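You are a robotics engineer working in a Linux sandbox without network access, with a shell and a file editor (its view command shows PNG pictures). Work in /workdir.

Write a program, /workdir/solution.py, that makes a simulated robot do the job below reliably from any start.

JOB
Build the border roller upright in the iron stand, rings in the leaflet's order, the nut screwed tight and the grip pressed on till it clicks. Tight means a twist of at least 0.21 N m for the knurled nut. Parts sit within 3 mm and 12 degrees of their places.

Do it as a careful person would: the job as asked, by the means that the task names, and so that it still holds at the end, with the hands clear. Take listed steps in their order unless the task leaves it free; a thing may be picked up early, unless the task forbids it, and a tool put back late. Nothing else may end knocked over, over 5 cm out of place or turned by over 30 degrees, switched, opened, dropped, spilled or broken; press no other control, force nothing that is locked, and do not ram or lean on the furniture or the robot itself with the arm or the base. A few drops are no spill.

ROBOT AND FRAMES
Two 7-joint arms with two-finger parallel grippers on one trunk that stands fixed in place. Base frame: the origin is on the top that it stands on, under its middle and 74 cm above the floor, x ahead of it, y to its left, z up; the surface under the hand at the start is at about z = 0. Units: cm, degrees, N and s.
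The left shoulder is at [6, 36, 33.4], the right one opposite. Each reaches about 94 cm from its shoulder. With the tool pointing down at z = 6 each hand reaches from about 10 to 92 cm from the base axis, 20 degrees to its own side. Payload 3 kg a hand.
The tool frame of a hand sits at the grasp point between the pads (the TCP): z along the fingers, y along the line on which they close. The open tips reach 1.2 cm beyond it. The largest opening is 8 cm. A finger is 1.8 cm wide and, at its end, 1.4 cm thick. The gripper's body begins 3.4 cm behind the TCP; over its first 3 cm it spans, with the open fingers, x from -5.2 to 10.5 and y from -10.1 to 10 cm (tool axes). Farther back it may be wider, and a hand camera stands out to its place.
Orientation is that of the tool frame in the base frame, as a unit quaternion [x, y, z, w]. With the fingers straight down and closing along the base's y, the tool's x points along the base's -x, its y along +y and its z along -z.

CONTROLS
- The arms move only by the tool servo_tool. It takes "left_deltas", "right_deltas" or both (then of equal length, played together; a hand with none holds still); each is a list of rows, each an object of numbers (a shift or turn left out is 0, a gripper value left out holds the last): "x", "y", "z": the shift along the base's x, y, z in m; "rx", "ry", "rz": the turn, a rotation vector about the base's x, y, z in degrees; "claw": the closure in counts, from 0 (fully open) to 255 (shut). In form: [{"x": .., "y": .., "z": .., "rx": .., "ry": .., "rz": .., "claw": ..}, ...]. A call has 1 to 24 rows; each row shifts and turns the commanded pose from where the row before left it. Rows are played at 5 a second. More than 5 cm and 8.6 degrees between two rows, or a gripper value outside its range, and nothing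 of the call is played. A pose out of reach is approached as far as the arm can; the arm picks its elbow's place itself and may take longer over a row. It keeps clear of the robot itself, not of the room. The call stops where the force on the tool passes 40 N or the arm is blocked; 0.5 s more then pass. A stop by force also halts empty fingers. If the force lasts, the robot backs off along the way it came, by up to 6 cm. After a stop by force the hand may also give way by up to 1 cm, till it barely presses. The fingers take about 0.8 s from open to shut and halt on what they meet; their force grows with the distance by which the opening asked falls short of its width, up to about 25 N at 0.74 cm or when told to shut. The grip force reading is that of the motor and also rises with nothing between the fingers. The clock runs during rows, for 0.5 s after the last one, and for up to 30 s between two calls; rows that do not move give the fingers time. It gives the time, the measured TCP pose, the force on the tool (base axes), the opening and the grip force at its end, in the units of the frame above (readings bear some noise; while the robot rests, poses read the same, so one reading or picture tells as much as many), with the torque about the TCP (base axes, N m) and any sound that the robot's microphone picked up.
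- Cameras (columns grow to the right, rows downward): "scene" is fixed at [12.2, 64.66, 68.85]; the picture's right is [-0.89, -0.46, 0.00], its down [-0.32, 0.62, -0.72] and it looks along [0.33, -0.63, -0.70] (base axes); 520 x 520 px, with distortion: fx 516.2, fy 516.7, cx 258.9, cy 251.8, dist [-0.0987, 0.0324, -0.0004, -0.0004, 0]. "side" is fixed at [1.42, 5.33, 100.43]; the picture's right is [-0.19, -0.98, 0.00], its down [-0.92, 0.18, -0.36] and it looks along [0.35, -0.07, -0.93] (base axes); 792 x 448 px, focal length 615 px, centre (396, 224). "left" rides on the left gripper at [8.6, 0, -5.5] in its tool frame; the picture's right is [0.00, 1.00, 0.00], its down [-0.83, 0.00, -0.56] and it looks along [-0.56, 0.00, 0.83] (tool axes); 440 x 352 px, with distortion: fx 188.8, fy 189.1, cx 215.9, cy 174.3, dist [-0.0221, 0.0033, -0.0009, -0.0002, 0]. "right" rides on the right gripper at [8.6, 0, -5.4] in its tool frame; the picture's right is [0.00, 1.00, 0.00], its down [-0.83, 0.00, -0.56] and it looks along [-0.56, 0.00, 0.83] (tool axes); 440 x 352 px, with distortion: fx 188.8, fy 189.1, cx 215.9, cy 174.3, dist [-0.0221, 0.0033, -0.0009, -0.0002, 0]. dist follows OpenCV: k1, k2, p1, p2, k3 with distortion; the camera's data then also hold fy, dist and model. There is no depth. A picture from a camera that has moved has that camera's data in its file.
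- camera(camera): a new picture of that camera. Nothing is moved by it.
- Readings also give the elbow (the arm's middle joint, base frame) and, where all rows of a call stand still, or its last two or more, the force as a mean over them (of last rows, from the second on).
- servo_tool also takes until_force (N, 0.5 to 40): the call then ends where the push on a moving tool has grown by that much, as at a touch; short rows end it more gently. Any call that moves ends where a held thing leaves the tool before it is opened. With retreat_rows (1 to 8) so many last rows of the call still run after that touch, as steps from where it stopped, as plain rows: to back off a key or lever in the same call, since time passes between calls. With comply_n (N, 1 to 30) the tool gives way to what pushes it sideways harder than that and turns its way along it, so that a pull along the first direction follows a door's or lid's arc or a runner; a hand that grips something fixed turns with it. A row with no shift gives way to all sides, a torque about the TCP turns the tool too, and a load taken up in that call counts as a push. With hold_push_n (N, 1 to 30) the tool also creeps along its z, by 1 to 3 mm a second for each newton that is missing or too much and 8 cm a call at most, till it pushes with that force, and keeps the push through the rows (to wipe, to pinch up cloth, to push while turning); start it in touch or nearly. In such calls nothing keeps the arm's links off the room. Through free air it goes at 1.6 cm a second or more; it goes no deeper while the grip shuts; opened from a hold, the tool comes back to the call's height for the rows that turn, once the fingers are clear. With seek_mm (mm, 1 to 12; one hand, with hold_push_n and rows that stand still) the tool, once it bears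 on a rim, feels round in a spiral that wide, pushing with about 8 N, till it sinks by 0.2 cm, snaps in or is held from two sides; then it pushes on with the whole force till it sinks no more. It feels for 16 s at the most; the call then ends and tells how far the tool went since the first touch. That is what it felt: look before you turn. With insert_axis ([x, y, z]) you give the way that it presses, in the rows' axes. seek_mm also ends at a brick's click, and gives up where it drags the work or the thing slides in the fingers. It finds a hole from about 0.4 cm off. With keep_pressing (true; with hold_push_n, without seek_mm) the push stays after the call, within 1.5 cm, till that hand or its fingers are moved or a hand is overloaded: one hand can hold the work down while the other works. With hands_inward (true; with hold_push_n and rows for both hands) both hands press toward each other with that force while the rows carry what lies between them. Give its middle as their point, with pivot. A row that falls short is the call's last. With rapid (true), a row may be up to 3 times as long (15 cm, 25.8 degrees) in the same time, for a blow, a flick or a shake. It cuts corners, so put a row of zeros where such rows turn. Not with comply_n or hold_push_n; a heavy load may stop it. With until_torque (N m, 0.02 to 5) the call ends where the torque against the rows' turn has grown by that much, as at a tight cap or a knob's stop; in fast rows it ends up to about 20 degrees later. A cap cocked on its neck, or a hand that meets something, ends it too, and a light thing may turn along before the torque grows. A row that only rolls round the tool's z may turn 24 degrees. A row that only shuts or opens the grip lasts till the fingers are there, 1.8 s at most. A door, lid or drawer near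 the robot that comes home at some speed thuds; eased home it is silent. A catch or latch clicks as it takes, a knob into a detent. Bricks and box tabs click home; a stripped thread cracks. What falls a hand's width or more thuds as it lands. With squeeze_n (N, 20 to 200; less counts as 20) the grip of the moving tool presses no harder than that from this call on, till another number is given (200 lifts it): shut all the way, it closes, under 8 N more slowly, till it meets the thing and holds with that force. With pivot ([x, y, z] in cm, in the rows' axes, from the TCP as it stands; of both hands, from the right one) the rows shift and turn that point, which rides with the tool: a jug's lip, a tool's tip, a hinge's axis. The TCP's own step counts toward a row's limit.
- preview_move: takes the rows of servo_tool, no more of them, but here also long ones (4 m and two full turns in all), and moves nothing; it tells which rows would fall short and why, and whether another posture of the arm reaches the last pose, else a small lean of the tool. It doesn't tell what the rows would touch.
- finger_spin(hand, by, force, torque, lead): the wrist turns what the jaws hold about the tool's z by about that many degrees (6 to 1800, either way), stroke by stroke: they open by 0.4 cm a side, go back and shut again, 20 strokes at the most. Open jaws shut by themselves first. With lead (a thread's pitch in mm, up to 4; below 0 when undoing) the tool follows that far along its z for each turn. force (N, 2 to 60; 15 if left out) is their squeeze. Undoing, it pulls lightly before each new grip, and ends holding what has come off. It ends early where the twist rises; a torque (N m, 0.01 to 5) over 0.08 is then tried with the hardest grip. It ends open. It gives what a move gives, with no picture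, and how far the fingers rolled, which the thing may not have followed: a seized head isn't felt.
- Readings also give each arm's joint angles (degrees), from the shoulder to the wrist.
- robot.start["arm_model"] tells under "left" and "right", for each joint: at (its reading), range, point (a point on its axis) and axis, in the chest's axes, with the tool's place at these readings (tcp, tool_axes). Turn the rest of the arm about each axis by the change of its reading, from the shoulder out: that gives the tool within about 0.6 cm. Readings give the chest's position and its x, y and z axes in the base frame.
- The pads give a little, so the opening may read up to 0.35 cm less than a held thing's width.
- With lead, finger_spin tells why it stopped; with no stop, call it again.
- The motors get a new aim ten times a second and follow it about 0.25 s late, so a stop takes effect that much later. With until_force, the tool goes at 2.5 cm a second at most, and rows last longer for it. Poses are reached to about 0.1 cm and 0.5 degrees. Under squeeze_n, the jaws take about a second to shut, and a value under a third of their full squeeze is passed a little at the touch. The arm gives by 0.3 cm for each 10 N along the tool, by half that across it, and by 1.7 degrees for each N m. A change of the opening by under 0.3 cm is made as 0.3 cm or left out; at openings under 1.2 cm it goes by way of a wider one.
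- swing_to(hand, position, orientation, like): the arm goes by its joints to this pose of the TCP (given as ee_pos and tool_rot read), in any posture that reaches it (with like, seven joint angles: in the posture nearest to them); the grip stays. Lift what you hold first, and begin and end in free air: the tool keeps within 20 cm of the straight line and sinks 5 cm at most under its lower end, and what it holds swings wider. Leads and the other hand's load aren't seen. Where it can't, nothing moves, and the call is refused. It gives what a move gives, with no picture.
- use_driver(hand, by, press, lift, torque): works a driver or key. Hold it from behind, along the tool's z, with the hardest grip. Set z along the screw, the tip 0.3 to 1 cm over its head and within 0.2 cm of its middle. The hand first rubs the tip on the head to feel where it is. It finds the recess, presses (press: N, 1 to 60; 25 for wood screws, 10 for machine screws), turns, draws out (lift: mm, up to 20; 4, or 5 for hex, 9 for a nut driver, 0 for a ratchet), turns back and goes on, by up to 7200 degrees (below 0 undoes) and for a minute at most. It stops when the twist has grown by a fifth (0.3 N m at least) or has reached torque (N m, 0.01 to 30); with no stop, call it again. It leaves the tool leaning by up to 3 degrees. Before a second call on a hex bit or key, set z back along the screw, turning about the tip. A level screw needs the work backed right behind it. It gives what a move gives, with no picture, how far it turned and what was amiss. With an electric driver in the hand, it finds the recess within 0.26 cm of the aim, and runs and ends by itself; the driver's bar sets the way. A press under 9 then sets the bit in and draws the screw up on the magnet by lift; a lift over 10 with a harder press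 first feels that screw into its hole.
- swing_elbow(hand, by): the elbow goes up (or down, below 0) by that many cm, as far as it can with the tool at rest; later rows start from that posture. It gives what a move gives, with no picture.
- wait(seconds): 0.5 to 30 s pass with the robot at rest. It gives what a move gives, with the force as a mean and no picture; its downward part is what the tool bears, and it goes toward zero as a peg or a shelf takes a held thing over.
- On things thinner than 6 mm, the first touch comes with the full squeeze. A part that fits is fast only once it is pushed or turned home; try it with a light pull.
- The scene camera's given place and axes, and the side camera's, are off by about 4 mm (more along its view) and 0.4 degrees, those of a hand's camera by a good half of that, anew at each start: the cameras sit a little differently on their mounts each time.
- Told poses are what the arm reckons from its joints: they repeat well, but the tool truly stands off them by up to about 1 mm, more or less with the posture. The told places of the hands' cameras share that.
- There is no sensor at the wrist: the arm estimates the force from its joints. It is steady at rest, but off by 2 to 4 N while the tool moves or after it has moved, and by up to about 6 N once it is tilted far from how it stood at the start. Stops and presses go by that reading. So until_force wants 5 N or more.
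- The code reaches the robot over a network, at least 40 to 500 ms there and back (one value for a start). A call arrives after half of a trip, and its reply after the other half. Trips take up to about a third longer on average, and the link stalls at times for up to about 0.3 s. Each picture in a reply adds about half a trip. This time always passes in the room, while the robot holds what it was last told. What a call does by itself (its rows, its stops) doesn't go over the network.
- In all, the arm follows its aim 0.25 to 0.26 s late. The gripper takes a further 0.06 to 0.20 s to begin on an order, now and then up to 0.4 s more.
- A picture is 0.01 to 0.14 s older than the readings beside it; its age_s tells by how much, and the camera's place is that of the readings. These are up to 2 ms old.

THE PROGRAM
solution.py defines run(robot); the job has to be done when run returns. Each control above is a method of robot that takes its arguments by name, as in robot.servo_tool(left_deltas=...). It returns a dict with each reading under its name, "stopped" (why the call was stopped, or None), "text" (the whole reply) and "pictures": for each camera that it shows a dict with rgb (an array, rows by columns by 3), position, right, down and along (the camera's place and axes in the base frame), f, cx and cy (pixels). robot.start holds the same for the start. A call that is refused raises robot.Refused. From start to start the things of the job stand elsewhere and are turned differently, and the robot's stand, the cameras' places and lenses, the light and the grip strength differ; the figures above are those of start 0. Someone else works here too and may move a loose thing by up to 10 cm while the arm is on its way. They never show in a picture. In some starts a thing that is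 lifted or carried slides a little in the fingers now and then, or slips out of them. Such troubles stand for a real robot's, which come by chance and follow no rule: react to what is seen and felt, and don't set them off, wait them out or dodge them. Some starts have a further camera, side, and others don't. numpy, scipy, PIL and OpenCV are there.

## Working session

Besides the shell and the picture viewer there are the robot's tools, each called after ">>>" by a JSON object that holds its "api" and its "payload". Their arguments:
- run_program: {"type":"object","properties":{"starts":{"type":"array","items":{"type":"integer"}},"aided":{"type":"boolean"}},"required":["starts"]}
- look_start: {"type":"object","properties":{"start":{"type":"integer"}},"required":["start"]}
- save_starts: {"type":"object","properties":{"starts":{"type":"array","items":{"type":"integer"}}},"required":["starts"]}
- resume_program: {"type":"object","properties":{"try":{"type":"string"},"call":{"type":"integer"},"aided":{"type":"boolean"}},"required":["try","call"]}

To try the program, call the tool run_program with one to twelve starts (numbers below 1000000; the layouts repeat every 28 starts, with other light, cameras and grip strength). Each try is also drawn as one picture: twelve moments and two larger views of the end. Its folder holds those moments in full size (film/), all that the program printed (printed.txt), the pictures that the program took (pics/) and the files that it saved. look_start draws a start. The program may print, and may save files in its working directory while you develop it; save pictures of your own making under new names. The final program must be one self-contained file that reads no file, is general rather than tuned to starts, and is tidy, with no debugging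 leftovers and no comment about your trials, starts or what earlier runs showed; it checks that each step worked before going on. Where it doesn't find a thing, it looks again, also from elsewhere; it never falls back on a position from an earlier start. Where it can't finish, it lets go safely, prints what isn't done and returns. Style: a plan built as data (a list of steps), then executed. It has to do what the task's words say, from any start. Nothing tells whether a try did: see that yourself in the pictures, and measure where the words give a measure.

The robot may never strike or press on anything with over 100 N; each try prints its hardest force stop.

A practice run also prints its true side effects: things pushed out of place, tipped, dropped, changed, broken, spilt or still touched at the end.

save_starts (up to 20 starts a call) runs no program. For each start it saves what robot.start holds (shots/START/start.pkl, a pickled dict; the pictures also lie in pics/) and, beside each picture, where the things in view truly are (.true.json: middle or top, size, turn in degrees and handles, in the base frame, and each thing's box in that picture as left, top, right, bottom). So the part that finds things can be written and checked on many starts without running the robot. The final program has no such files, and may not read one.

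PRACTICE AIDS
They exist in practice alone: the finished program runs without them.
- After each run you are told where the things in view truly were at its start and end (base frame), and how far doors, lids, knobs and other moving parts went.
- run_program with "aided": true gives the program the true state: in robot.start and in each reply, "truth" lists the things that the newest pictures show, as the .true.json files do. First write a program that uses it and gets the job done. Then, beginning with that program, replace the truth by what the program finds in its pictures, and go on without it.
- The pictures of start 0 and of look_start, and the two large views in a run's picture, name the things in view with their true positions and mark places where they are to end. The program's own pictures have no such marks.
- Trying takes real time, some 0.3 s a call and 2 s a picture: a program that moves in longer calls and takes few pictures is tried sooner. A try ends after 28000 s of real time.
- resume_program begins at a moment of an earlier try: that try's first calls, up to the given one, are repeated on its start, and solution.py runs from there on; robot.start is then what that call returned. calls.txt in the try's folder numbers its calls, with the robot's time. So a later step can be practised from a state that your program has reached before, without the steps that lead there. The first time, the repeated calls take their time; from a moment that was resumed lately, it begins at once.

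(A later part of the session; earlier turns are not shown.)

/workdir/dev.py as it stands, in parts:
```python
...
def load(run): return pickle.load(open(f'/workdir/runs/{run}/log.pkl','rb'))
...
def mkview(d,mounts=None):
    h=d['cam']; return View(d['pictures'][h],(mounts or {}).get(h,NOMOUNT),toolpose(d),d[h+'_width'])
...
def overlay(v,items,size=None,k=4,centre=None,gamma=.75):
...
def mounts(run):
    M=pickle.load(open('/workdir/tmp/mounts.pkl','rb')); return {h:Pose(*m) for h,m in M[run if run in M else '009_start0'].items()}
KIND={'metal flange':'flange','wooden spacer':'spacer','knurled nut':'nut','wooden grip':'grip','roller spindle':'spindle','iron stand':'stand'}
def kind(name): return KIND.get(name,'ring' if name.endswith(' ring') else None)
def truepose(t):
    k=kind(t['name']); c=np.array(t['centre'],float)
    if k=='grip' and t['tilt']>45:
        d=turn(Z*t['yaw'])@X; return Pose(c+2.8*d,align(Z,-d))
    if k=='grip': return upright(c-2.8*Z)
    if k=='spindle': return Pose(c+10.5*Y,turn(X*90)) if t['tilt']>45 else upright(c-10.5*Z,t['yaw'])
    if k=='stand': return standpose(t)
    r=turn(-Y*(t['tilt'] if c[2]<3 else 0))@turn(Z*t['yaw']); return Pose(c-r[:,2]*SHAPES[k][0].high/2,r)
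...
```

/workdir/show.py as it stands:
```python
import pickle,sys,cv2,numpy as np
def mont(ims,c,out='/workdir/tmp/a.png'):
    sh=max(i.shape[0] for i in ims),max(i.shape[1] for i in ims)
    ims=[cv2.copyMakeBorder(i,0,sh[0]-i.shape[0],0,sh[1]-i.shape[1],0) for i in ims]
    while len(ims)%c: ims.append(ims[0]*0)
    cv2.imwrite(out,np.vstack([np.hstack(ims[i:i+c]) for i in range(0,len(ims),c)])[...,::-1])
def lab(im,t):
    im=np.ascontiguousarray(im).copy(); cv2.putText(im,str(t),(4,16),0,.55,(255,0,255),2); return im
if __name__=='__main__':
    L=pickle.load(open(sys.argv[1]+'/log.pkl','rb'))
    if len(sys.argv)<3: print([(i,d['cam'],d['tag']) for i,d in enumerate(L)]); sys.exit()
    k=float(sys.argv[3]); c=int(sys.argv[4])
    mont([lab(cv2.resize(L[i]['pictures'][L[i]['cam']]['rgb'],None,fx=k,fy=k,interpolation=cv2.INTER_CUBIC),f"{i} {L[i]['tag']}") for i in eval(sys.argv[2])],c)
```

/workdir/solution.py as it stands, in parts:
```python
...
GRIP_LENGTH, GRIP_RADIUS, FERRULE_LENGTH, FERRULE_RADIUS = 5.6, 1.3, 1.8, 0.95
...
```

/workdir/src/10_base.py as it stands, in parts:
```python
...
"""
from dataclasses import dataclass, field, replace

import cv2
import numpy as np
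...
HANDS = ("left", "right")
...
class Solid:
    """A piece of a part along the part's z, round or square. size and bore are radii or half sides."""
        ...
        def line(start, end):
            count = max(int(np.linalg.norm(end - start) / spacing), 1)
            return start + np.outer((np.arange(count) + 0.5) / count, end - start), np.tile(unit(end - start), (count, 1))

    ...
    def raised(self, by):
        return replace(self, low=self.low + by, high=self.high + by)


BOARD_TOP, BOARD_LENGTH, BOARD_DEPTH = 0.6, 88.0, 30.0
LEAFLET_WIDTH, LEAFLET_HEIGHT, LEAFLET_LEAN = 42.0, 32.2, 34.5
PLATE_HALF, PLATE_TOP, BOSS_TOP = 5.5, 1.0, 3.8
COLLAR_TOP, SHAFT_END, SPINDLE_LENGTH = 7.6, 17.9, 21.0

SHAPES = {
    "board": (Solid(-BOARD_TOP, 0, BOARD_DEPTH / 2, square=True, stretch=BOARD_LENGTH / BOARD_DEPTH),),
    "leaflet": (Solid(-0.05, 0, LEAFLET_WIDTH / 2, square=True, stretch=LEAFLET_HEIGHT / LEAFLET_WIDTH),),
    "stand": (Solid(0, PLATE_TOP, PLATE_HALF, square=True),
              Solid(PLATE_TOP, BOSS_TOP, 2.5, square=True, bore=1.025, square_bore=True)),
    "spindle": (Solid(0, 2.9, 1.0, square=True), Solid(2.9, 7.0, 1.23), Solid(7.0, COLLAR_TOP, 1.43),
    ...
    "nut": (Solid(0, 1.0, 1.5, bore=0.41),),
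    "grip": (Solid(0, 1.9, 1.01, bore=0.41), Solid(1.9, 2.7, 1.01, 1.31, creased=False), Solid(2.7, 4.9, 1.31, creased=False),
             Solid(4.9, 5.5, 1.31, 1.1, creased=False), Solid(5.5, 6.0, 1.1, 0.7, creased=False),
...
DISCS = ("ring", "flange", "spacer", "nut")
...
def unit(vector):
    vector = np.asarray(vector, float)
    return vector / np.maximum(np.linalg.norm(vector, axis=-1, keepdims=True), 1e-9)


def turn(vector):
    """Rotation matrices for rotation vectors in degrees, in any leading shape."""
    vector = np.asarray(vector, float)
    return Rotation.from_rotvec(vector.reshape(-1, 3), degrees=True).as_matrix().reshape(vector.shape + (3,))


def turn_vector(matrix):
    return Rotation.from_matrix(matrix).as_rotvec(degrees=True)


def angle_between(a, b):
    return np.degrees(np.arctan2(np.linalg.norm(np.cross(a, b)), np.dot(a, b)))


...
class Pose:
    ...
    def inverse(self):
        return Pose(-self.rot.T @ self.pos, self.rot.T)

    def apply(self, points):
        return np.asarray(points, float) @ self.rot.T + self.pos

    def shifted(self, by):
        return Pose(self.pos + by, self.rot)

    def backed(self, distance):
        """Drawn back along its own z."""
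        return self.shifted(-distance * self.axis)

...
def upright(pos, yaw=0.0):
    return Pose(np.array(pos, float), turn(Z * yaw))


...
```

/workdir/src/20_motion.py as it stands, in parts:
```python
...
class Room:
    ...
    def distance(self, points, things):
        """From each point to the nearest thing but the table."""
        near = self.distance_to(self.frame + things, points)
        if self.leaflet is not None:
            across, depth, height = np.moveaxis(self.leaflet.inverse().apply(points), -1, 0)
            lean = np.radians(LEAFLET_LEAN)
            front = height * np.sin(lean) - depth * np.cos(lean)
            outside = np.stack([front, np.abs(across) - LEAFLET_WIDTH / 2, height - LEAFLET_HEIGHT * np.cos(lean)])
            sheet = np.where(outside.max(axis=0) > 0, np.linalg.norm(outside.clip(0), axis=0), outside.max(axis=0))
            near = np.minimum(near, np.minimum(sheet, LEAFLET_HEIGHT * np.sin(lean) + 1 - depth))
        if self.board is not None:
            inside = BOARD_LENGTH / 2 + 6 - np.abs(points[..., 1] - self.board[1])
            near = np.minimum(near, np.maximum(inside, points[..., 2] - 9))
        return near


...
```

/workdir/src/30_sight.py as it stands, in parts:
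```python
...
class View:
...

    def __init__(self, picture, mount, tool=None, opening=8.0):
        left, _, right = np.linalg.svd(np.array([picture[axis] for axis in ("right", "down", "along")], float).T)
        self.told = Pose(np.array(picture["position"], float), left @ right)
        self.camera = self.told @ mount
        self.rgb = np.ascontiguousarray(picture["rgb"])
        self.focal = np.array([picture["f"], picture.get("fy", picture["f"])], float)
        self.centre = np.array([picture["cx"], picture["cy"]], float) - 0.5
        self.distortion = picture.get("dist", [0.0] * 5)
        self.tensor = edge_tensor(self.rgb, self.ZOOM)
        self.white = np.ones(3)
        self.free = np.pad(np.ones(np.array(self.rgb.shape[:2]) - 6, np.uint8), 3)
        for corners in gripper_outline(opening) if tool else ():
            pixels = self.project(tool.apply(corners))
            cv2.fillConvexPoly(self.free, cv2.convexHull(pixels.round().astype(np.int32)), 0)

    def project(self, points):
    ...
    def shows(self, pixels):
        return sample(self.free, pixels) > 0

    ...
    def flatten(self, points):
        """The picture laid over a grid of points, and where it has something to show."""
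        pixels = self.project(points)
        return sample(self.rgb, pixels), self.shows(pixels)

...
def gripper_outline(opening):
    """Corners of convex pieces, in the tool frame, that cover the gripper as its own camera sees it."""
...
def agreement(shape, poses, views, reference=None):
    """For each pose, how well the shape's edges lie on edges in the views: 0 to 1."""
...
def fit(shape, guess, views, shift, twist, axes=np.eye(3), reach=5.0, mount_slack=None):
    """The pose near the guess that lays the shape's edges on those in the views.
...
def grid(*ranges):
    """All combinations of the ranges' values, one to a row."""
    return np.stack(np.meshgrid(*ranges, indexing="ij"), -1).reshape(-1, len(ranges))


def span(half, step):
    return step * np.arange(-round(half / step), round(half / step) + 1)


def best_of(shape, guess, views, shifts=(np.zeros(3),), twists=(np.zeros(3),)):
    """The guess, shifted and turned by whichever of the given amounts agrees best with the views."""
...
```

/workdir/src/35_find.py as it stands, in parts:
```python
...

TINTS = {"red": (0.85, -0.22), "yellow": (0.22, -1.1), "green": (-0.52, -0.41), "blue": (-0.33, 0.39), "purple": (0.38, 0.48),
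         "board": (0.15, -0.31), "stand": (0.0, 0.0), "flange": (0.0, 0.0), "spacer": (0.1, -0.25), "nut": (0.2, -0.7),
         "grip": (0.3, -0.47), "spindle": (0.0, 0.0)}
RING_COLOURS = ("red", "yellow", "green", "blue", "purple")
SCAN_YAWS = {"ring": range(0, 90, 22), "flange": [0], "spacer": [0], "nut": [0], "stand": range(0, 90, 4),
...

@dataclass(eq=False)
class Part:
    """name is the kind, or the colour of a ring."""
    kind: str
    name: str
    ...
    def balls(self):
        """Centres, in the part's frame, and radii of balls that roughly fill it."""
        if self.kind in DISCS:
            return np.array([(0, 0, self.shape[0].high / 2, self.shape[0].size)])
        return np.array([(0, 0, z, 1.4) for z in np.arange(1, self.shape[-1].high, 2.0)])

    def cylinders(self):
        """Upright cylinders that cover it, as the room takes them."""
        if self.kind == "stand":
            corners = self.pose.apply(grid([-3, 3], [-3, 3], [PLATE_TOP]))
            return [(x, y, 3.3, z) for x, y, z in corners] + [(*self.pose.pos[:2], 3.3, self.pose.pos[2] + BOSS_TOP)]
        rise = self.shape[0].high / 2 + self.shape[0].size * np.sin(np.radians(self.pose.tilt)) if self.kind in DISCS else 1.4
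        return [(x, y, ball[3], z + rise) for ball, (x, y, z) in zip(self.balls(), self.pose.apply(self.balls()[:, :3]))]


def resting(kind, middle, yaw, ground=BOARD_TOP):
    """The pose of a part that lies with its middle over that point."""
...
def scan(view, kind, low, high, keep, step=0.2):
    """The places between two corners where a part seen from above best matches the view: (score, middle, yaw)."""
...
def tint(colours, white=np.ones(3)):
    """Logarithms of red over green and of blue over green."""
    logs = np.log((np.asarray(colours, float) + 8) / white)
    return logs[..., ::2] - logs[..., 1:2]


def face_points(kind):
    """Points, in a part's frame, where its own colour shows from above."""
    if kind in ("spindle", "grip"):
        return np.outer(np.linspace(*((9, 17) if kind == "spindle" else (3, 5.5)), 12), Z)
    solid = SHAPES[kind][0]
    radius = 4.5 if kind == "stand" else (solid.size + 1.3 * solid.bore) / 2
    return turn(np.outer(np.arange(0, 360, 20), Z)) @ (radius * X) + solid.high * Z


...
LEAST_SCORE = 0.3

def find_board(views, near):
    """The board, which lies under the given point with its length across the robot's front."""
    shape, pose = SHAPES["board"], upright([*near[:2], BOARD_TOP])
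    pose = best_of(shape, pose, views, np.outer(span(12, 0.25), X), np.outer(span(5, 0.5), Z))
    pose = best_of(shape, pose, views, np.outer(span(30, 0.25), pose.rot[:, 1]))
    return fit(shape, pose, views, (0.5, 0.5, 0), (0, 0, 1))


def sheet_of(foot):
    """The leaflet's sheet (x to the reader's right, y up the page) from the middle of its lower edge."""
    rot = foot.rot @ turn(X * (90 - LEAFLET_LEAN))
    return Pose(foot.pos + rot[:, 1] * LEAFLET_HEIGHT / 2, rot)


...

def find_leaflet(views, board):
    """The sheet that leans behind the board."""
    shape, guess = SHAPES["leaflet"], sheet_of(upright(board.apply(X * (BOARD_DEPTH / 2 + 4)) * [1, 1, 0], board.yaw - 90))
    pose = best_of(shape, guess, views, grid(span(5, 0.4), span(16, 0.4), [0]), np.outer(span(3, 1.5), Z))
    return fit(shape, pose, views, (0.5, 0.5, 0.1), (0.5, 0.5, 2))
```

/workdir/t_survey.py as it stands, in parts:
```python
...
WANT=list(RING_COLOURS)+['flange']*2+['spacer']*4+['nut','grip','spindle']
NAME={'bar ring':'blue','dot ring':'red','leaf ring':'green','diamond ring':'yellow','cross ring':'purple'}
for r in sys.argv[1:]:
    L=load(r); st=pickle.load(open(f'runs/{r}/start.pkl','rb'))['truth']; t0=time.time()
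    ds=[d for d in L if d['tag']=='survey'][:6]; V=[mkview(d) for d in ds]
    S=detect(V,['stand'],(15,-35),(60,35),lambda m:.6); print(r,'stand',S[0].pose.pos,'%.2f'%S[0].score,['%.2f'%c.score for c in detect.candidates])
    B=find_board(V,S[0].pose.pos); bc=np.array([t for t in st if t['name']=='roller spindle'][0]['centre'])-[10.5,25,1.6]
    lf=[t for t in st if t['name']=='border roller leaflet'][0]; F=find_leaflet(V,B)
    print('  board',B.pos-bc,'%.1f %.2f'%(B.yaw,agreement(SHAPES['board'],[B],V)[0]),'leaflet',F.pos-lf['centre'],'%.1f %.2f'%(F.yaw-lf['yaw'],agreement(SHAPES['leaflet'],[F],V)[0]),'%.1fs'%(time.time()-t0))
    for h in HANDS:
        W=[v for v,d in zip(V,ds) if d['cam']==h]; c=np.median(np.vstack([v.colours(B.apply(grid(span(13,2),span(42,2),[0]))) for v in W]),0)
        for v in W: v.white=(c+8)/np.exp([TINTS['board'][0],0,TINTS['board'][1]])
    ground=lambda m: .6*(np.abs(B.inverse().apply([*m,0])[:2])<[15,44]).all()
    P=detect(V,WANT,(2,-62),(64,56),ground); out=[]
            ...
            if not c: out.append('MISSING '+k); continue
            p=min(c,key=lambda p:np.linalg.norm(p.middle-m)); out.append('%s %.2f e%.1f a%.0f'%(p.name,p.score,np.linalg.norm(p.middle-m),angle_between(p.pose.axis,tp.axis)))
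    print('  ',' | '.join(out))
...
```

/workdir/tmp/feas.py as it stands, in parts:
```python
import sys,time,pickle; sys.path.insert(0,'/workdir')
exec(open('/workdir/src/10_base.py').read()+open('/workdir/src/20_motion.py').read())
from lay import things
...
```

```bash
cd /workdir && python3 - <<'EOF'
s=open('src/10_base.py').read()
s=s.replace("LEAFLET_WIDTH, LEAFLET_HEIGHT, LEAFLET_LEAN = 42.0, 32.2, 34.5","LEAFLET_WIDTH, LEAFLET_HEIGHT, LEAFLET_LEAN, LEAFLET_LEDGE = 42.0, 29.7, 30.0, 0.8")
a=s.index('    "grip": (Solid'); b=s.index('}\nDISCS')
s=s[:a]+'''    "grip": (Solid(0, 1.9, 1.01, bore=0.41), Solid(1.9, 2.6, 1.01, 1.31, creased=False), Solid(2.6, 4.65, 1.31, creased=False),
             Solid(4.65, 5.2, 1.31, 1.08, creased=False), Solid(5.2, 5.55, 1.08, 0.75, creased=False),
             Solid(5.55, GRIP_LENGTH, 0.75, 0.7)),
'''+s[b:]
s=s.replace("COLLAR_TOP, SHAFT_END, SPINDLE_LENGTH = 7.6, 17.9, 21.0","COLLAR_TOP, SHAFT_END, SPINDLE_LENGTH, GRIP_LENGTH = 7.6, 17.9, 21.0, 5.6")
open('src/10_base.py','w').write(s)
s=open('src/20_motion.py').read()
a=s.index("            across, depth, height = np.moveaxis(self.leaflet"); b=s.index("        if self.board is not None:")
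s=s[:a]+'''            across, up, front = np.moveaxis(self.leaflet.inverse().apply(points), -1, 0)
            outside = np.stack([front, np.abs(across) - LEAFLET_WIDTH / 2, up - LEAFLET_HEIGHT / 2])
            sheet = np.where(outside.max(axis=0) > 0, np.linalg.norm(outside.clip(0), axis=0), outside.max(axis=0))
            wall = 13 - (points - self.leaflet.pos) @ np.cross(Z, self.leaflet.rot[:, 0])
            near = np.minimum(near, np.minimum(sheet, wall))
'''+s[b:]
open('src/20_motion.py','w').write(s)
s=open('src/35_find.py').read()
a=s.index("def sheet_of(foot)")
s=s[:a]+'''def find_leaflet(views, board):
    """The sheet that leans behind the board, with x to the reader's right and y up the page."""
    rot = board.rot @ turn(-90 * Z) @ turn(X * (90 - LEAFLET_LEAN))
    foot = board.apply([BOARD_DEPTH / 2 + 4, 0, LEAFLET_LEDGE - BOARD_TOP])
    shape, guess = SHAPES["leaflet"], Pose(foot + rot[:, 1] * LEAFLET_HEIGHT / 2, rot)
    pose = best_of(shape, guess, views, grid(span(4, 0.3), span(16, 0.3), [0]), np.outer(span(3, 1), Z))
    return fit(shape, pose, views, (0.5, 0.5, 0.2), (0.5, 0.5, 2))
'''
open('src/35_find.py','w').write(s)
EOF
python3 - <<'EOF'
from dev import *
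ims=[]
for r in [f'020_start{s}' for s in (30,45,55,37,52,48)]:
    L=load(r); T=pickle.load(open(f'runs/{r}/start.pkl','rb'))['truth']; lf=[t for t in T if t['name']=='border roller leaflet'][0]
    V=[mkview(d) for d in L if d['tag']=='leaflet']; S=[mkview(d) for d in L if d['tag']=='survey']; t0=time.time()
    B=upright(np.array([t for t in T if t['name']=='roller spindle'][0]['centre'])-[10.5,25,1.6])
    p=find_leaflet(S,B); q=fit(SHAPES['leaflet'],p,V+S,.5,(1,1,1),reach=7); print(p.pos-lf['centre'],q.pos-lf['centre'],90-q.tilt,q.yaw-lf['yaw'],agreement(SHAPES['leaflet'],[q],V),agreement(SHAPES['leaflet'],[q],S),time.time()-t0)
    v=V[len(ims)%2]; q=fit(SHAPES['leaflet'],q,[v],.3,.5)
    xs=np.arange(-22,22,1/18); ys=np.arange(15,-8,-1/18)
    im,_=v.flatten(q.apply(grid(ys,xs,[0])[:,[1,0,2]].reshape(len(ys),len(xs),3))); im=im.copy()
    for x in range(-20,21,2): cv2.putText(im,str(x),(int((x+22)*18),12),0,.35,(255,0,255)); cv2.line(im,(int((x+22)*18),0),(int((x+22)*18),420),(255,0,255) if x%10==0 else (0,255,255))
    for y in range(-6,15,2): cv2.putText(im,str(y),(0,int((15-y)*18)),0,.4,(255,0,255)); cv2.line(im,(0,int((15-y)*18)),(800,int((15-y)*18)),(255,0,255) if y%10==0 else (0,255,255))
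    ims.append(im)
mont(ims[:2],2)
EOF
```

```text
[-2.17 -0.09 -0.14] [-2.29 -0.1  -0.13] 29.944607610020952 0.135177613085105 [0.62] [0.85] 4.72941517829895
[-2.02  0.03  0.13] [-2.23 -0.14  0.54] 29.89821197854149 0.8099406163576504 [0.72] [0.82] 4.39417028427124
[-1.56 -0.14  0.73] [-1.8  -0.22  0.46] 28.33217942997677 -0.008623118720421985 [0.54] [0.62] 2.508777379989624
[-2.15 -0.17  0.51] [-2.02 -0.25  0.23] 30.3337089040115 -0.06815722847476025 [0.6] [0.76] 1.834059715270996
[-1.83 -0.26  0.42] [-1.92 -0.29  0.54] 29.701304678946357 -0.04597278422519935 [0.66] [0.87] 3.6856205463409424
[-2.27 -0.12  0.2 ] [-2.13 -0.18  0.37] 30.78107999754809 0.9161284300519839 [0.7] [0.82] 2.6510393619537354
```

View /workdir/tmp/a.png

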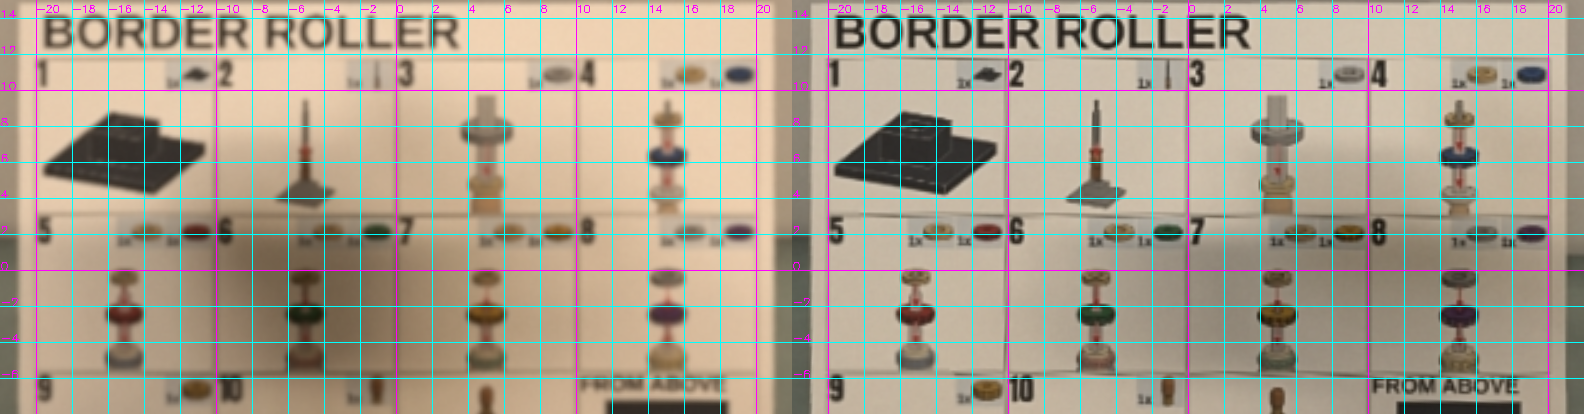

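```bash
cd /workdir && python3 - <<'EOF'
s=open('src/30_sight.py').read()
s=s.replace('''        for corners in gripper_outline(opening) if tool else ():
            pixels = self.project(tool.apply(corners))
            cv2.fillConvexPoly(self.free, cv2.convexHull(pixels.round().astype(np.int32)), 0)
''','''        for corners in gripper_outline(opening):
            self.cover(tool.apply(corners))

    def cover(self, corners):
        """Masks what a convex thing with these corners hides."""
        cv2.fillConvexPoly(self.free, cv2.convexHull(self.project(corners).round().astype(np.int32)), 0)
''').replace("def __init__(self, picture, mount, tool=None, opening=8.0):","def __init__(self, picture, mount, tool, opening, white=np.ones(3)):").replace("self.white = np.ones(3)","self.tool, self.white = tool, white")
open('src/30_sight.py','w').write(s)
s=open('src/35_find.py').read()
a=s.index("TINTS = "); b=s.index("RING_COLOURS = ")
s=s[:a]+'''TINTS = {"red": (0.85, -0.22), "yellow": (0.22, -1.1), "green": (-0.52, -0.41), "blue": (-0.33, 0.39), "purple": (0.38, 0.48),
         "board": (0.15, -0.31), "grey": (0.0, 0.0), "pale wood": (0.1, -0.25), "dark wood": (0.33, -0.48), "brass": (0.22, -0.8)}
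'''+s[b:]
a=s.index("def face_points"); b=s.index("def find_board")
s=s[:a]+'''def patches(kind):
    """Where a part's own colours show: points in its frame, the tints that they may have, and the tolerance."""
    def along(low, high):
        return np.outer(np.linspace(low, high, 12), Z)

    def face(radius):
        return turn(np.outer(np.arange(0, 360, 30), Z)) @ (radius * X) + SHAPES[kind][0].high * Z

    if kind == "spindle":
        return [(along(9, 17), ["grey"], 0.3), (along(0.5, 6.5), ["dark wood"], 0.22)]
    if kind == "grip":
        return [(along(2.7, 5.1), ["dark wood"], 0.22), (grid([-0.55, 0.55], [-0.55, 0.55], [0.4, 0.9, 1.4]), ["brass"], 0.5)]
    return [{"stand": (face(4.5), ["grey"], 0.25), "ring": (face(1.6), RING_COLOURS, 0.5), "flange": (face(1.55), ["grey"], 0.22),
             "spacer": (face(1.35), ["pale wood"], 0.25), "nut": (face(1.0), ["brass"], 0.5)}[kind]]


def colour_match(kind, pose, view):
    """How like the part's colours those at the pose are, 0 to 1, and the part's name; None if too little shows."""
    likeness, name = 1.0, kind
    for points, tints, slack in patches(kind):
        colours = view.colours(pose.apply(points))
        if len(colours) < 7:
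            return None
        colour = np.median(colours, axis=0)
        miss, nearest = min((np.linalg.norm(tint(colour, view.white) - TINTS[name]), name) for name in tints)
        glaring = np.median(colour) > 235 and kind != "ring"
        likeness *= max(0.9 * glaring, 1 / (1 + (miss / slack) ** 4))
        name = nearest if kind == "ring" else kind
    return likeness, name


def judge(kind, pose, views):
    """The part at that pose, scored by its edges and its colours in the two best views."""
    matches = [(view, colour_match(kind, pose, view)) for view in views]
    entries = sorted(((agreement(SHAPES[kind], [pose], [view])[0] * match[0], match[1]) for view, match in matches if match))[-2:]
    return Part(kind, entries[-1][1], pose, np.mean([score for score, _ in entries])) if entries else Part(kind, kind, pose)


def pivoted_fit(shape, guess, height, views, shift, twist, axes=np.eye(3), reach=4.0, shifts=None, twists=None):
    """A fit that turns the shape about the point at that height on its axis, after a search if one is given."""
    shape, pose = [solid.raised(-height) for solid in shape], guess.backed(-height)
    if shifts is not None:
        pose = best_of(shape, pose, views, shifts @ axes.T, (np.zeros((1, 3)) if twists is None else twists) @ axes.T)
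    return fit(shape, pose, views, shift, twist, axes, reach).backed(height)


def fit_lying(kind, guess, views, slack=0.5):
    """The pose of a loose part, from a rough guess."""
    shape = SHAPES[kind]
    if kind == "stand":
        return fit(shape, guess, views, (slack, slack, 0.05), (0, 0, 5))
    if kind not in DISCS:
        axes = np.array([unit(np.cross(guess.axis, Z)), unit(guess.axis * [1, 1, 0]), Z]).T
        return pivoted_fit(shape, guess, shape[-1].high / 2, views, (slack, slack, 0.2), (2, 3 * (kind == "spindle"), 6), axes)
    pose = fit(shape, guess, views, (slack, slack, 0.2), (6, 6, 0), reach=4)
    if kind == "ring":
        pose = best_of(shape, pose, views, twists=np.outer(span(42, 6), pose.axis))
        pose = fit(shape, pose, views, 0.1, (3, 3, 6), reach=2)
    return pose


def detect(views, wanted, low, high, ground, known=()):
    """The best-matching parts between two corners, no more of each name than wanted, apart from the known ones.

    ground gives the height of the surface at a point, or None where no part can lie."""
    candidates = []
    for kind in sorted({kind_of(name) for name in wanted}):
        count = sum(kind_of(name) == kind for name in wanted)
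        spots = [(*spot, view) for view in views for spot in scan(view, kind, low, high, count + 9)]
        guesses = [(judge(kind, resting(kind, middle, yaw, ground(middle)), [view]), view)
                   for _, middle, yaw, view in spots if ground(middle) is not None]
        tried = []
        for guess, view in sorted(guesses, key=lambda entry: -entry[0].score):
            if len(tried) < count + 6 and all(np.linalg.norm(guess.middle - other) > 1.5 for other in tried):
                tried.append(guess.middle)
                pose = fit_lying(kind, guess.pose, [view])
                scores = [judge(kind, pose, [other]).score for other in views]
                good = [other for other, score in zip(views, scores) if score >= 0.6 * max(scores)]
                candidates.append(judge(kind, fit_lying(kind, pose, good, 0.2), views))
    found, missing = [], list(wanted)
    for part in sorted(candidates, key=lambda part: LEAST_SCORE[part.kind] - part.score):
        if part.name in missing and part.score > LEAST_SCORE[part.kind] and not any(part.overlaps(other) for other in [*known, *found]):
            missing.remove(part.name)
            found.append(part)
    detect.candidates = candidates
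    return found


'''+s[b:]
s=s.replace('''

@dataclass(eq=False)
class Part:''','''LEAST_SCORE = {"ring": 0.58, "flange": 0.52, "spacer": 0.52, "nut": 0.5, "stand": 0.5, "grip": 0.4, "spindle": 0.48}


def kind_of(name):
    return "ring" if name in RING_COLOURS else name


@dataclass(eq=False)
class Part:''')
s=s.replace('''    def cylinders(self):''','''    def overlaps(self, other):
        mine, theirs = (part.pose.apply(part.balls()[:, :3])[:, :2] for part in (self, other))
        return np.linalg.norm(mine[:, None] - theirs, axis=2).min() < 0.7 * (self.balls()[0, 3] + other.balls()[0, 3])

    def cylinders(self):''')
s+='''

def read_order(view, sheet):
    """The rings' colours in the order of the leaflet's steps 4 to 8, and how far the next best reading lags behind."""
    costs = []
    for step in range(3, 8):
        corner = np.array([-10.05 + 10.05 * (step % 4), 11.75 - 8.75 * (step // 4), 0])
        tints = []
        for offset in ([-1.05, -0.9, 0], [-5.05, -5.45, 0]):
            paper = view.colours(sheet.apply(corner + offset + grid(span(2, 0.2), span(1.2, 0.2), [0])))
            ring = view.colours(sheet.apply(corner + offset + grid(span(0.9, 0.1), span(0.6, 0.1), [0])))
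            if len(ring) < 200:
                return None, 0.0
            shades = tint(ring, np.median(paper[paper.sum(axis=1) >= np.percentile(paper.sum(axis=1), 60)], axis=0) + 8)
            tints.append(shades[np.argsort(np.linalg.norm(shades, axis=1))[-len(ring) // 4:]].mean(axis=0))
        costs.append([1 - unit(np.mean(tints, axis=0)) @ unit(TINTS[colour]) for colour in RING_COLOURS])
    readings = sorted((np.array(costs)[range(5), order].sum(), order) for order in permutations(range(5)))
    read_order.costs = readings[0][0]
    return [RING_COLOURS[i] for i in readings[0][1]], readings[1][0] - 2 * readings[0][0]


def fit_held(kind, expected, view):
    """Where a part sits in the hand, and the fit's score. It may have slid or swung between the pads."""
    shape, tool = SHAPES[kind], view.tool
    guess, height = tool @ expected, float(expected.inverse().pos[2].clip(0, SHAPES[kind][-1].high))
    search = {"shifts": grid(span(1.2, 0.15), [0], span(0.9, 0.15)), "twists": np.outer(span(24, 4 if kind == "spindle" else 6), Y)}
    poses = [pivoted_fit(shape, guess, height, [view], (0.15, 0.04, 0.12), (0.7, 3, 0.7), tool.rot, **extra) for extra in ({}, search)]
    scores = [agreement(shape, [pose], [view])[0] for pose in poses]
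    pose = poses[int(scores[1] > scores[0] + 0.03)]
    if kind == "ring":
        turned = best_of(shape, pose, [view], twists=np.outer(span(42, 3), pose.axis))
        gain = np.diff(agreement(shape, [pose], [view]).tolist() + agreement(shape, [turned], [view]).tolist())
        pose = turned if gain > 0.02 else pose
    return tool.inverse() @ pose, max(scores)


def tower_shape(layers):
    """The spindle with the parts on it, given as (kind, height over its foot)."""
    return SHAPES["spindle"] + tuple(replace(solid, bore=0.0).raised(height) for kind, height in layers for solid in SHAPES[kind])


def fit_tower(layers, guess, views, slack=0.15):
    """The standing spindle's pose, taken mostly from its upper end, and the fit's score."""
    shape = [solid for solid in tower_shape(layers[-2:]) if solid.high > 7.1]
    search = {"shifts": grid(span(slack * 2, 0.1), span(slack * 2, 0.1), [0])}
    pose = pivoted_fit(shape, guess, SPINDLE_LENGTH - 1, views, (slack, slack, 0.04), (0.4, 0.4, 1), reach=3, **search)
    return pose, agreement(shape, [pose], views)[0]


def height_on_spindle(kind, name, spindle, lowest, views):
    """How high over the spindle's foot a threaded part sits, and the match's score."""
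    shape = [replace(solid, bore=0.0) for solid in SHAPES[kind]]
    heights = np.arange(lowest - 0.6, SPINDLE_LENGTH + 0.5, 0.1)
    scores = []
    for chunk in np.array_split(heights, len(heights) // 15 + 1):
        scores += agreement(shape, [spindle.backed(-height) for height in chunk], views).tolist()
    for i, height in enumerate(heights):
        matches = [colour_match(kind, spindle.backed(-height), view) for view in views]
        scores[i] *= max([match[0] * (match[1] == name) for match in matches if match] + [0.3])
    height_on_spindle.curve = heights, np.array(scores)
    return heights[np.argmax(scores)], max(scores)
'''
open('src/35_find.py','w').write(s)
s=open('src/10_base.py').read()
s=s.replace("from dataclasses import dataclass, field, replace\n","from dataclasses import dataclass, field, replace\nfrom itertools import permutations\n")
open('src/10_base.py','w').write(s)
s=open('t_survey.py').read()
s=s.replace("V=[mkview(d) for d in ds]","V=[mkview(d,mounts(r)) for d in ds]").replace("F=find_leaflet(V,B)","F=find_leaflet(V,B)\n    for d in L:\n        if d['tag']=='leaflet':\n            v=mkview(d,mounts(r)); q=pivoted_fit(SHAPES['leaflet'],F,0,[v],.3,1,F.rot,shifts=grid(span(2,.2),span(2,.2),[0])); print('  ',read_order(v,q),'%.2f'%read_order.costs)")
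s=s.replace("ground=lambda m: .6*(np.abs(B.inverse().apply([*m,0])[:2])<[15,44]).all()","ground=lambda m: None if abs(m[1]-B.pos[1])>52 or (abs(m[1]-F.pos[1])<21 and m[0]>F.pos[0]-7) else .6*(np.abs(B.inverse().apply([*m,0])[:2])<[15,44]).all()")
s=s.replace("'%s %.2f e%.1f a%.0f'%(p.name,p.score,np.linalg.norm(p.middle-m),angle_between(p.pose.axis,tp.axis))","'%s %.2f e%.1f'%(p.name[:4],p.score,np.linalg.norm(p.middle-m))").replace("[:7]]","[:0]]+[(c.name,'%.2f'%c.score) for c in sorted(false,key=lambda c:LEAST_SCORE[c.kind]-c.score) if not any(c.overlaps(p) for p in P)][:5]")
open('t_survey.py','w').write(s)
EOF
python3 t_survey.py 020_start30 020_start45 020_start52 020_start55 020_start37 020_start48 | grep -v 'stand\|board'
```

```text
   (['blue', 'red', 'green', 'yellow', 'purple'], np.float64(0.9777715336235846)) 0.07
   (['blue', 'red', 'green', 'yellow', 'purple'], np.float64(0.9618005761397062)) 0.04
   spin 0.62 e0.1 | flan 0.80 e0.0 | blue 0.85 e0.2 | spac 0.85 e0.2 | red 0.88 e0.1 | spac 0.84 e0.1 | gree 0.85 e0.2 | spac 0.84 e0.2 | yell 0.89 e0.2 | spac 0.80 e0.2 | purp 0.89 e0.2 | flan 0.84 e0.2 | nut 0.84 e0.1 | grip 0.64 e0.2
   rejected: [('flange', '0.39'), ('flange', '0.35'), ('yellow', '0.31'), ('spacer', '0.20'), ('blue', '0.23')] 10.1s
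   (['blue', 'red', 'green', 'yellow', 'purple'], np.float64(1.0290585564630332)) 0.04
   (['blue', 'red', 'green', 'yellow', 'purple'], np.float64(0.9500502743635424)) 0.04
   spin 0.66 e0.1 | flan 0.86 e0.1 | blue 0.88 e0.2 | spac 0.81 e0.1 | red 0.86 e0.1 | spac 0.83 e0.2 | gree 0.87 e0.0 | spac 0.83 e0.2 | yell 0.90 e0.1 | spac 0.81 e0.2 | purp 0.87 e0.2 | flan 0.86 e0.1 | nut 0.84 e0.2 | grip 0.65 e0.1
   rejected: [('grip', '0.31'), ('flange', '0.42'), ('flange', '0.39'), ('flange', '0.38'), ('purple', '0.32')] 10.8s
   (['blue', 'red', 'green', 'yellow', 'purple'], np.float64(0.9608584230770207)) 0.07
   (['blue', 'red', 'green', 'yellow', 'purple'], np.float64(0.9554052228104015)) 0.04
   spin 0.66 e0.3 | flan 0.89 e0.3 | blue 0.86 e0.5 | spac 0.76 e0.3 | red 0.89 e0.2 | spac 0.79 e0.3 | gree 0.86 e0.3 | spac 0.80 e0.2 | yell 0.82 e0.2 | spac 0.80 e0.3 | purp 0.88 e0.3 | flan 0.80 e0.2 | nut 0.78 e0.3 | grip 0.61 e0.3
   rejected: [('flange', '0.43'), ('yellow', '0.32'), ('grip', '0.08'), ('spacer', '0.19'), ('grip', '0.06')] 10.2s
   (['blue', 'red', 'green', 'yellow', 'purple'], np.float64(0.9286587854988333)) 0.08
   (['blue', 'red', 'green', 'yellow', 'purple'], np.float64(0.9124560103743569)) 0.10
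   spin 0.71 e0.3 | flan 0.86 e0.2 | blue 0.88 e0.2 | spac 0.88 e0.1 | red 0.86 e0.2 | spac 0.80 e0.2 | gree 0.86 e0.1 | spac 0.74 e0.1 | yell 0.87 e0.2 | spac 0.80 e0.1 | purp 0.84 e0.2 | flan 0.78 e0.1 | nut 0.77 e0.1 | grip 0.72 e0.3
   rejected: [('flange', '0.38'), ('flange', '0.36'), ('grip', '0.23'), ('flange', '0.35'), ('flange', '0.34')] 9.8s
   (['blue', 'red', 'green', 'yellow', 'purple'], np.float64(0.997514573679837)) 0.04
   (['blue', 'red', 'green', 'yellow', 'purple'], np.float64(0.9788811426444199)) 0.06
   spin 0.65 e0.2 | flan 0.85 e0.2 | blue 0.87 e0.2 | spac 0.80 e0.1 | red 0.85 e0.2 | spac 0.79 e0.1 | gree 0.86 e0.2 | spac 0.77 e0.2 | yell 0.86 e0.1 | spac 0.75 e0.3 | purp 0.87 e0.3 | flan 0.79 e0.2 | nut 0.77 e0.2 | grip 0.52 e0.3
   rejected: [('yellow', '0.37'), ('flange', '0.29'), ('spacer', '0.28'), ('spacer', '0.14'), ('blue', '0.20')] 12.1s
   (['blue', 'red', 'green', 'yellow', 'purple'], np.float64(0.993543312965242)) 0.07
   (['blue', 'red', 'green', 'yellow', 'purple'], np.float64(0.9392326195632812)) 0.06
   spin 0.63 e0.3 | flan 0.84 e0.3 | blue 0.87 e0.3 | spac 0.72 e0.2 | red 0.81 e0.4 | spac 0.78 e0.3 | gree 0.85 e0.4 | spac 0.80 e0.1 | yell 0.83 e0.3 | spac 0.78 e0.2 | purp 0.81 e0.5 | flan 0.85 e0.3 | nut 0.81 e0.2 | grip 0.62 e0.1
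   rejected: [('flange', '0.44'), ('flange', '0.38'), ('flange', '0.33'), ('flange', '0.29'), ('grip', '0.13')] 13.6s
```

```bash
cd /workdir && cat > t_hand.py <<'EOF'
from dev import *
NAME={'bar ring':'blue','dot ring':'red','leaf ring':'green','diamond ring':'yellow','cross ring':'purple'}
L=load('009_start0'); M=mounts('009_start0'); rng=np.random.default_rng(0); W={}
for h in HANDS:
    c=np.median(np.vstack([mkview(d).colours(np.array([37,-2,.6])+grid(span(13,2),span(42,2),[0])) for d in L if d['tag']=='survey' and d['cam']==h]),0); W[h]=(c+8)/np.exp([.15,0,-.31])
layers=[]; top=7.6; ims=[]; off={'left':np.array([.15,-.04,0]),'right':np.array([-.04,.07,0])}
for d in L:
    tag=d['tag'].split(' ',1); h=d['cam']
    if tag[0] not in('above','after'): continue
    v=mkview(d,M); v.white=W[h]; k=kind(tag[1]); name=NAME.get(tag[1],k); S=upright(np.array([37,-2,1.6])+off[h],-90); t0=time.time()
    if tag[0]=='above':
        t=nearest(d,tag[1],v.tool.pos); E=v.tool.inverse()@truepose(t).shifted(off[h]); out=[]
        for sd in (.1,.5):
            G=Pose(E.pos+rng.normal(0,sd,3)*[1,0,.7],turn(Y*rng.normal(0,sd*20))@E.rot); H,sc=fit_held(k,G,v); out+=[v.tool.rot@(H.pos-E.pos),turn_vector(v.tool.rot@H.rot@E.rot.T@v.tool.rot.T).round(),'%.2f'%sc]
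        r=SHAPES[k][0].size+.25; v2=mkview(d,M); v2.cover((v.tool@H).apply(np.vstack([turn(np.outer(range(0,360,30),Z))@(r*X)+z*Z for z in (-.1,1.3)])))
        P,sc=fit_tower(layers,S.shifted(rng.normal(0,.1,3)*[1,1,0]),[v2]); print(name,h,'pitch %.0f'%angle_between(v.tool.axis,-Z),*out,'tower',P.apply(21*Z)-S.apply(21*Z),'%.1f %.2f'%(P.tilt,sc),'%.1fs'%(time.time()-t0))
        ims.append(overlay(v,[(SHAPES[k],v.tool@H)],(390,480),2.2,v.tool.apply([2,0,3])))
        ims[-1]=np.maximum(ims[-1],overlay(v2,[(tower_shape(layers[-2:]),P)],(390,480),2.2,v.tool.apply([2,0,3])))
    else:
        z,sc=height_on_spindle(k,name,S,top,[v]); hs,cs=height_on_spindle.curve; print('      seat %.2f score %.2f; others: below %.2f above %.2f'%(z-top,sc,cs[hs<top-.35].max(),cs[hs>top+.45].max()))
        layers.append((k,top)); top+=SHAPES[k][0].high
mont([ims[i] for i in (0,1,3,5,6,7,10,11)],4)
EOF
python3 t_hand.py
```

```text
flange left pitch 0 [-0.06  0.08  0.06] [-1. -1.  0.] 0.67 [-0.06  0.08  0.06] [-1. -1. -0.] 0.67 tower [-0.03  0.04 -0.  ] 0.1 0.61 0.2s
      seat 0.20 score 0.82; others: below 0.77 above 0.80
blue right pitch 35 [-0.   -0.01  0.14] [-0. -0. -0.] 0.78 [ 0.21  0.03 -0.25] [ 0. -4. -0.] 0.79 tower [-0.02  0.06  0.  ] 0.2 0.79 0.3s
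      seat 0.60 score 0.80; others: below 0.77 above 0.80
spacer left pitch 35 [0.   0.03 0.08] [-2. -1.  0.] 0.77 [0.   0.03 0.07] [-2. -1.  0.] 0.77 tower [-0.05  0.04  0.  ] 0.2 0.68 0.2s
      seat 0.10 score 0.88; others: below 0.86 above 0.87
red left pitch 18 [-0.06 -0.01  0.06] [-0. -1. -0.] 0.82 [-0.06 -0.01  0.06] [-0. -1. -0.] 0.82 tower [-0.06  0.    0.  ] 0.1 0.66 0.3s
      seat 0.30 score 0.80; others: below 0.77 above 0.79
spacer left pitch 18 [-0.06  0.04  0.1 ] [ 0. -2.  0.] 0.76 [-0.03  0.04  0.07] [ 0. -2. -0.] 0.76 tower [-0.07  0.    0.01] 0.2 0.72 0.2s
      seat -0.00 score 0.83; others: below 0.81 above 0.79
green left pitch 0 [ 0.01 -0.07 -0.04] [-1. -1. -0.] 0.75 [ 0.05 -0.14 -0.1 ] [-1. -1. -0.] 0.75 tower [-0.07  0.03  0.  ] 0.2 0.70 0.3s
      seat -0.00 score 0.77; others: below 0.71 above 0.73
spacer right pitch 18 [ 0.02 -0.08  0.03] [ 0. -0.  0.] 0.80 [-0.01 -0.05  0.01] [ 0. -0.  0.] 0.79 tower [ 0.05 -0.14  0.01] 0.1 0.67 0.2s
      seat -0.20 score 0.76; others: below 0.72 above 0.56
yellow right pitch 18 [-0.06  0.09  0.02] [ 0.  0. -0.] 0.83 [-0.07  0.1   0.02] [ 0.  0. -0.] 0.83 tower [ 0.   -0.08  0.  ] 0.2 0.70 0.3s
      seat -0.20 score 0.72; others: below 0.70 above 0.44
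spacer right pitch 0 [-0.03 -0.   -0.  ] [ 0. -0. -0.] 0.75 [-0.05 -0.03  0.02] [ 0. -0.  0.] 0.75 tower [-0.1  -0.09  0.  ] 0.1 0.63 0.2s
      seat -0.10 score 0.73; others: below 0.69 above 0.58
purple right pitch 1 [ 0.06  0.07 -0.05] [ 1. -1. -0.] 0.80 [ 0.01  0.04 -0.01] [ 1. -1. -0.] 0.80 tower [-0.06 -0.02  0.  ] 0.1 0.64 0.3s
      seat -0.20 score 0.78; others: below 0.76 above 0.61
flange right pitch 35 [0.03 0.   0.06] [ 1. -0. -0.] 0.86 [ 0.03 -0.    0.06] [ 1. -0. -0.] 0.86 tower [-0.08 -0.05 -0.  ] 0.2 0.84 0.2s
      seat -0.10 score 0.89; others: below 0.87 above 0.81
nut right pitch 0 [-0.02  0.07  0.01] [-0.  1. -0.] 0.83 [ 0.08  0.12 -0.07] [ 0. -0. -0.] 0.82 tower [-0.16 -0.04  0.01] 0.1 0.58 0.2s
```

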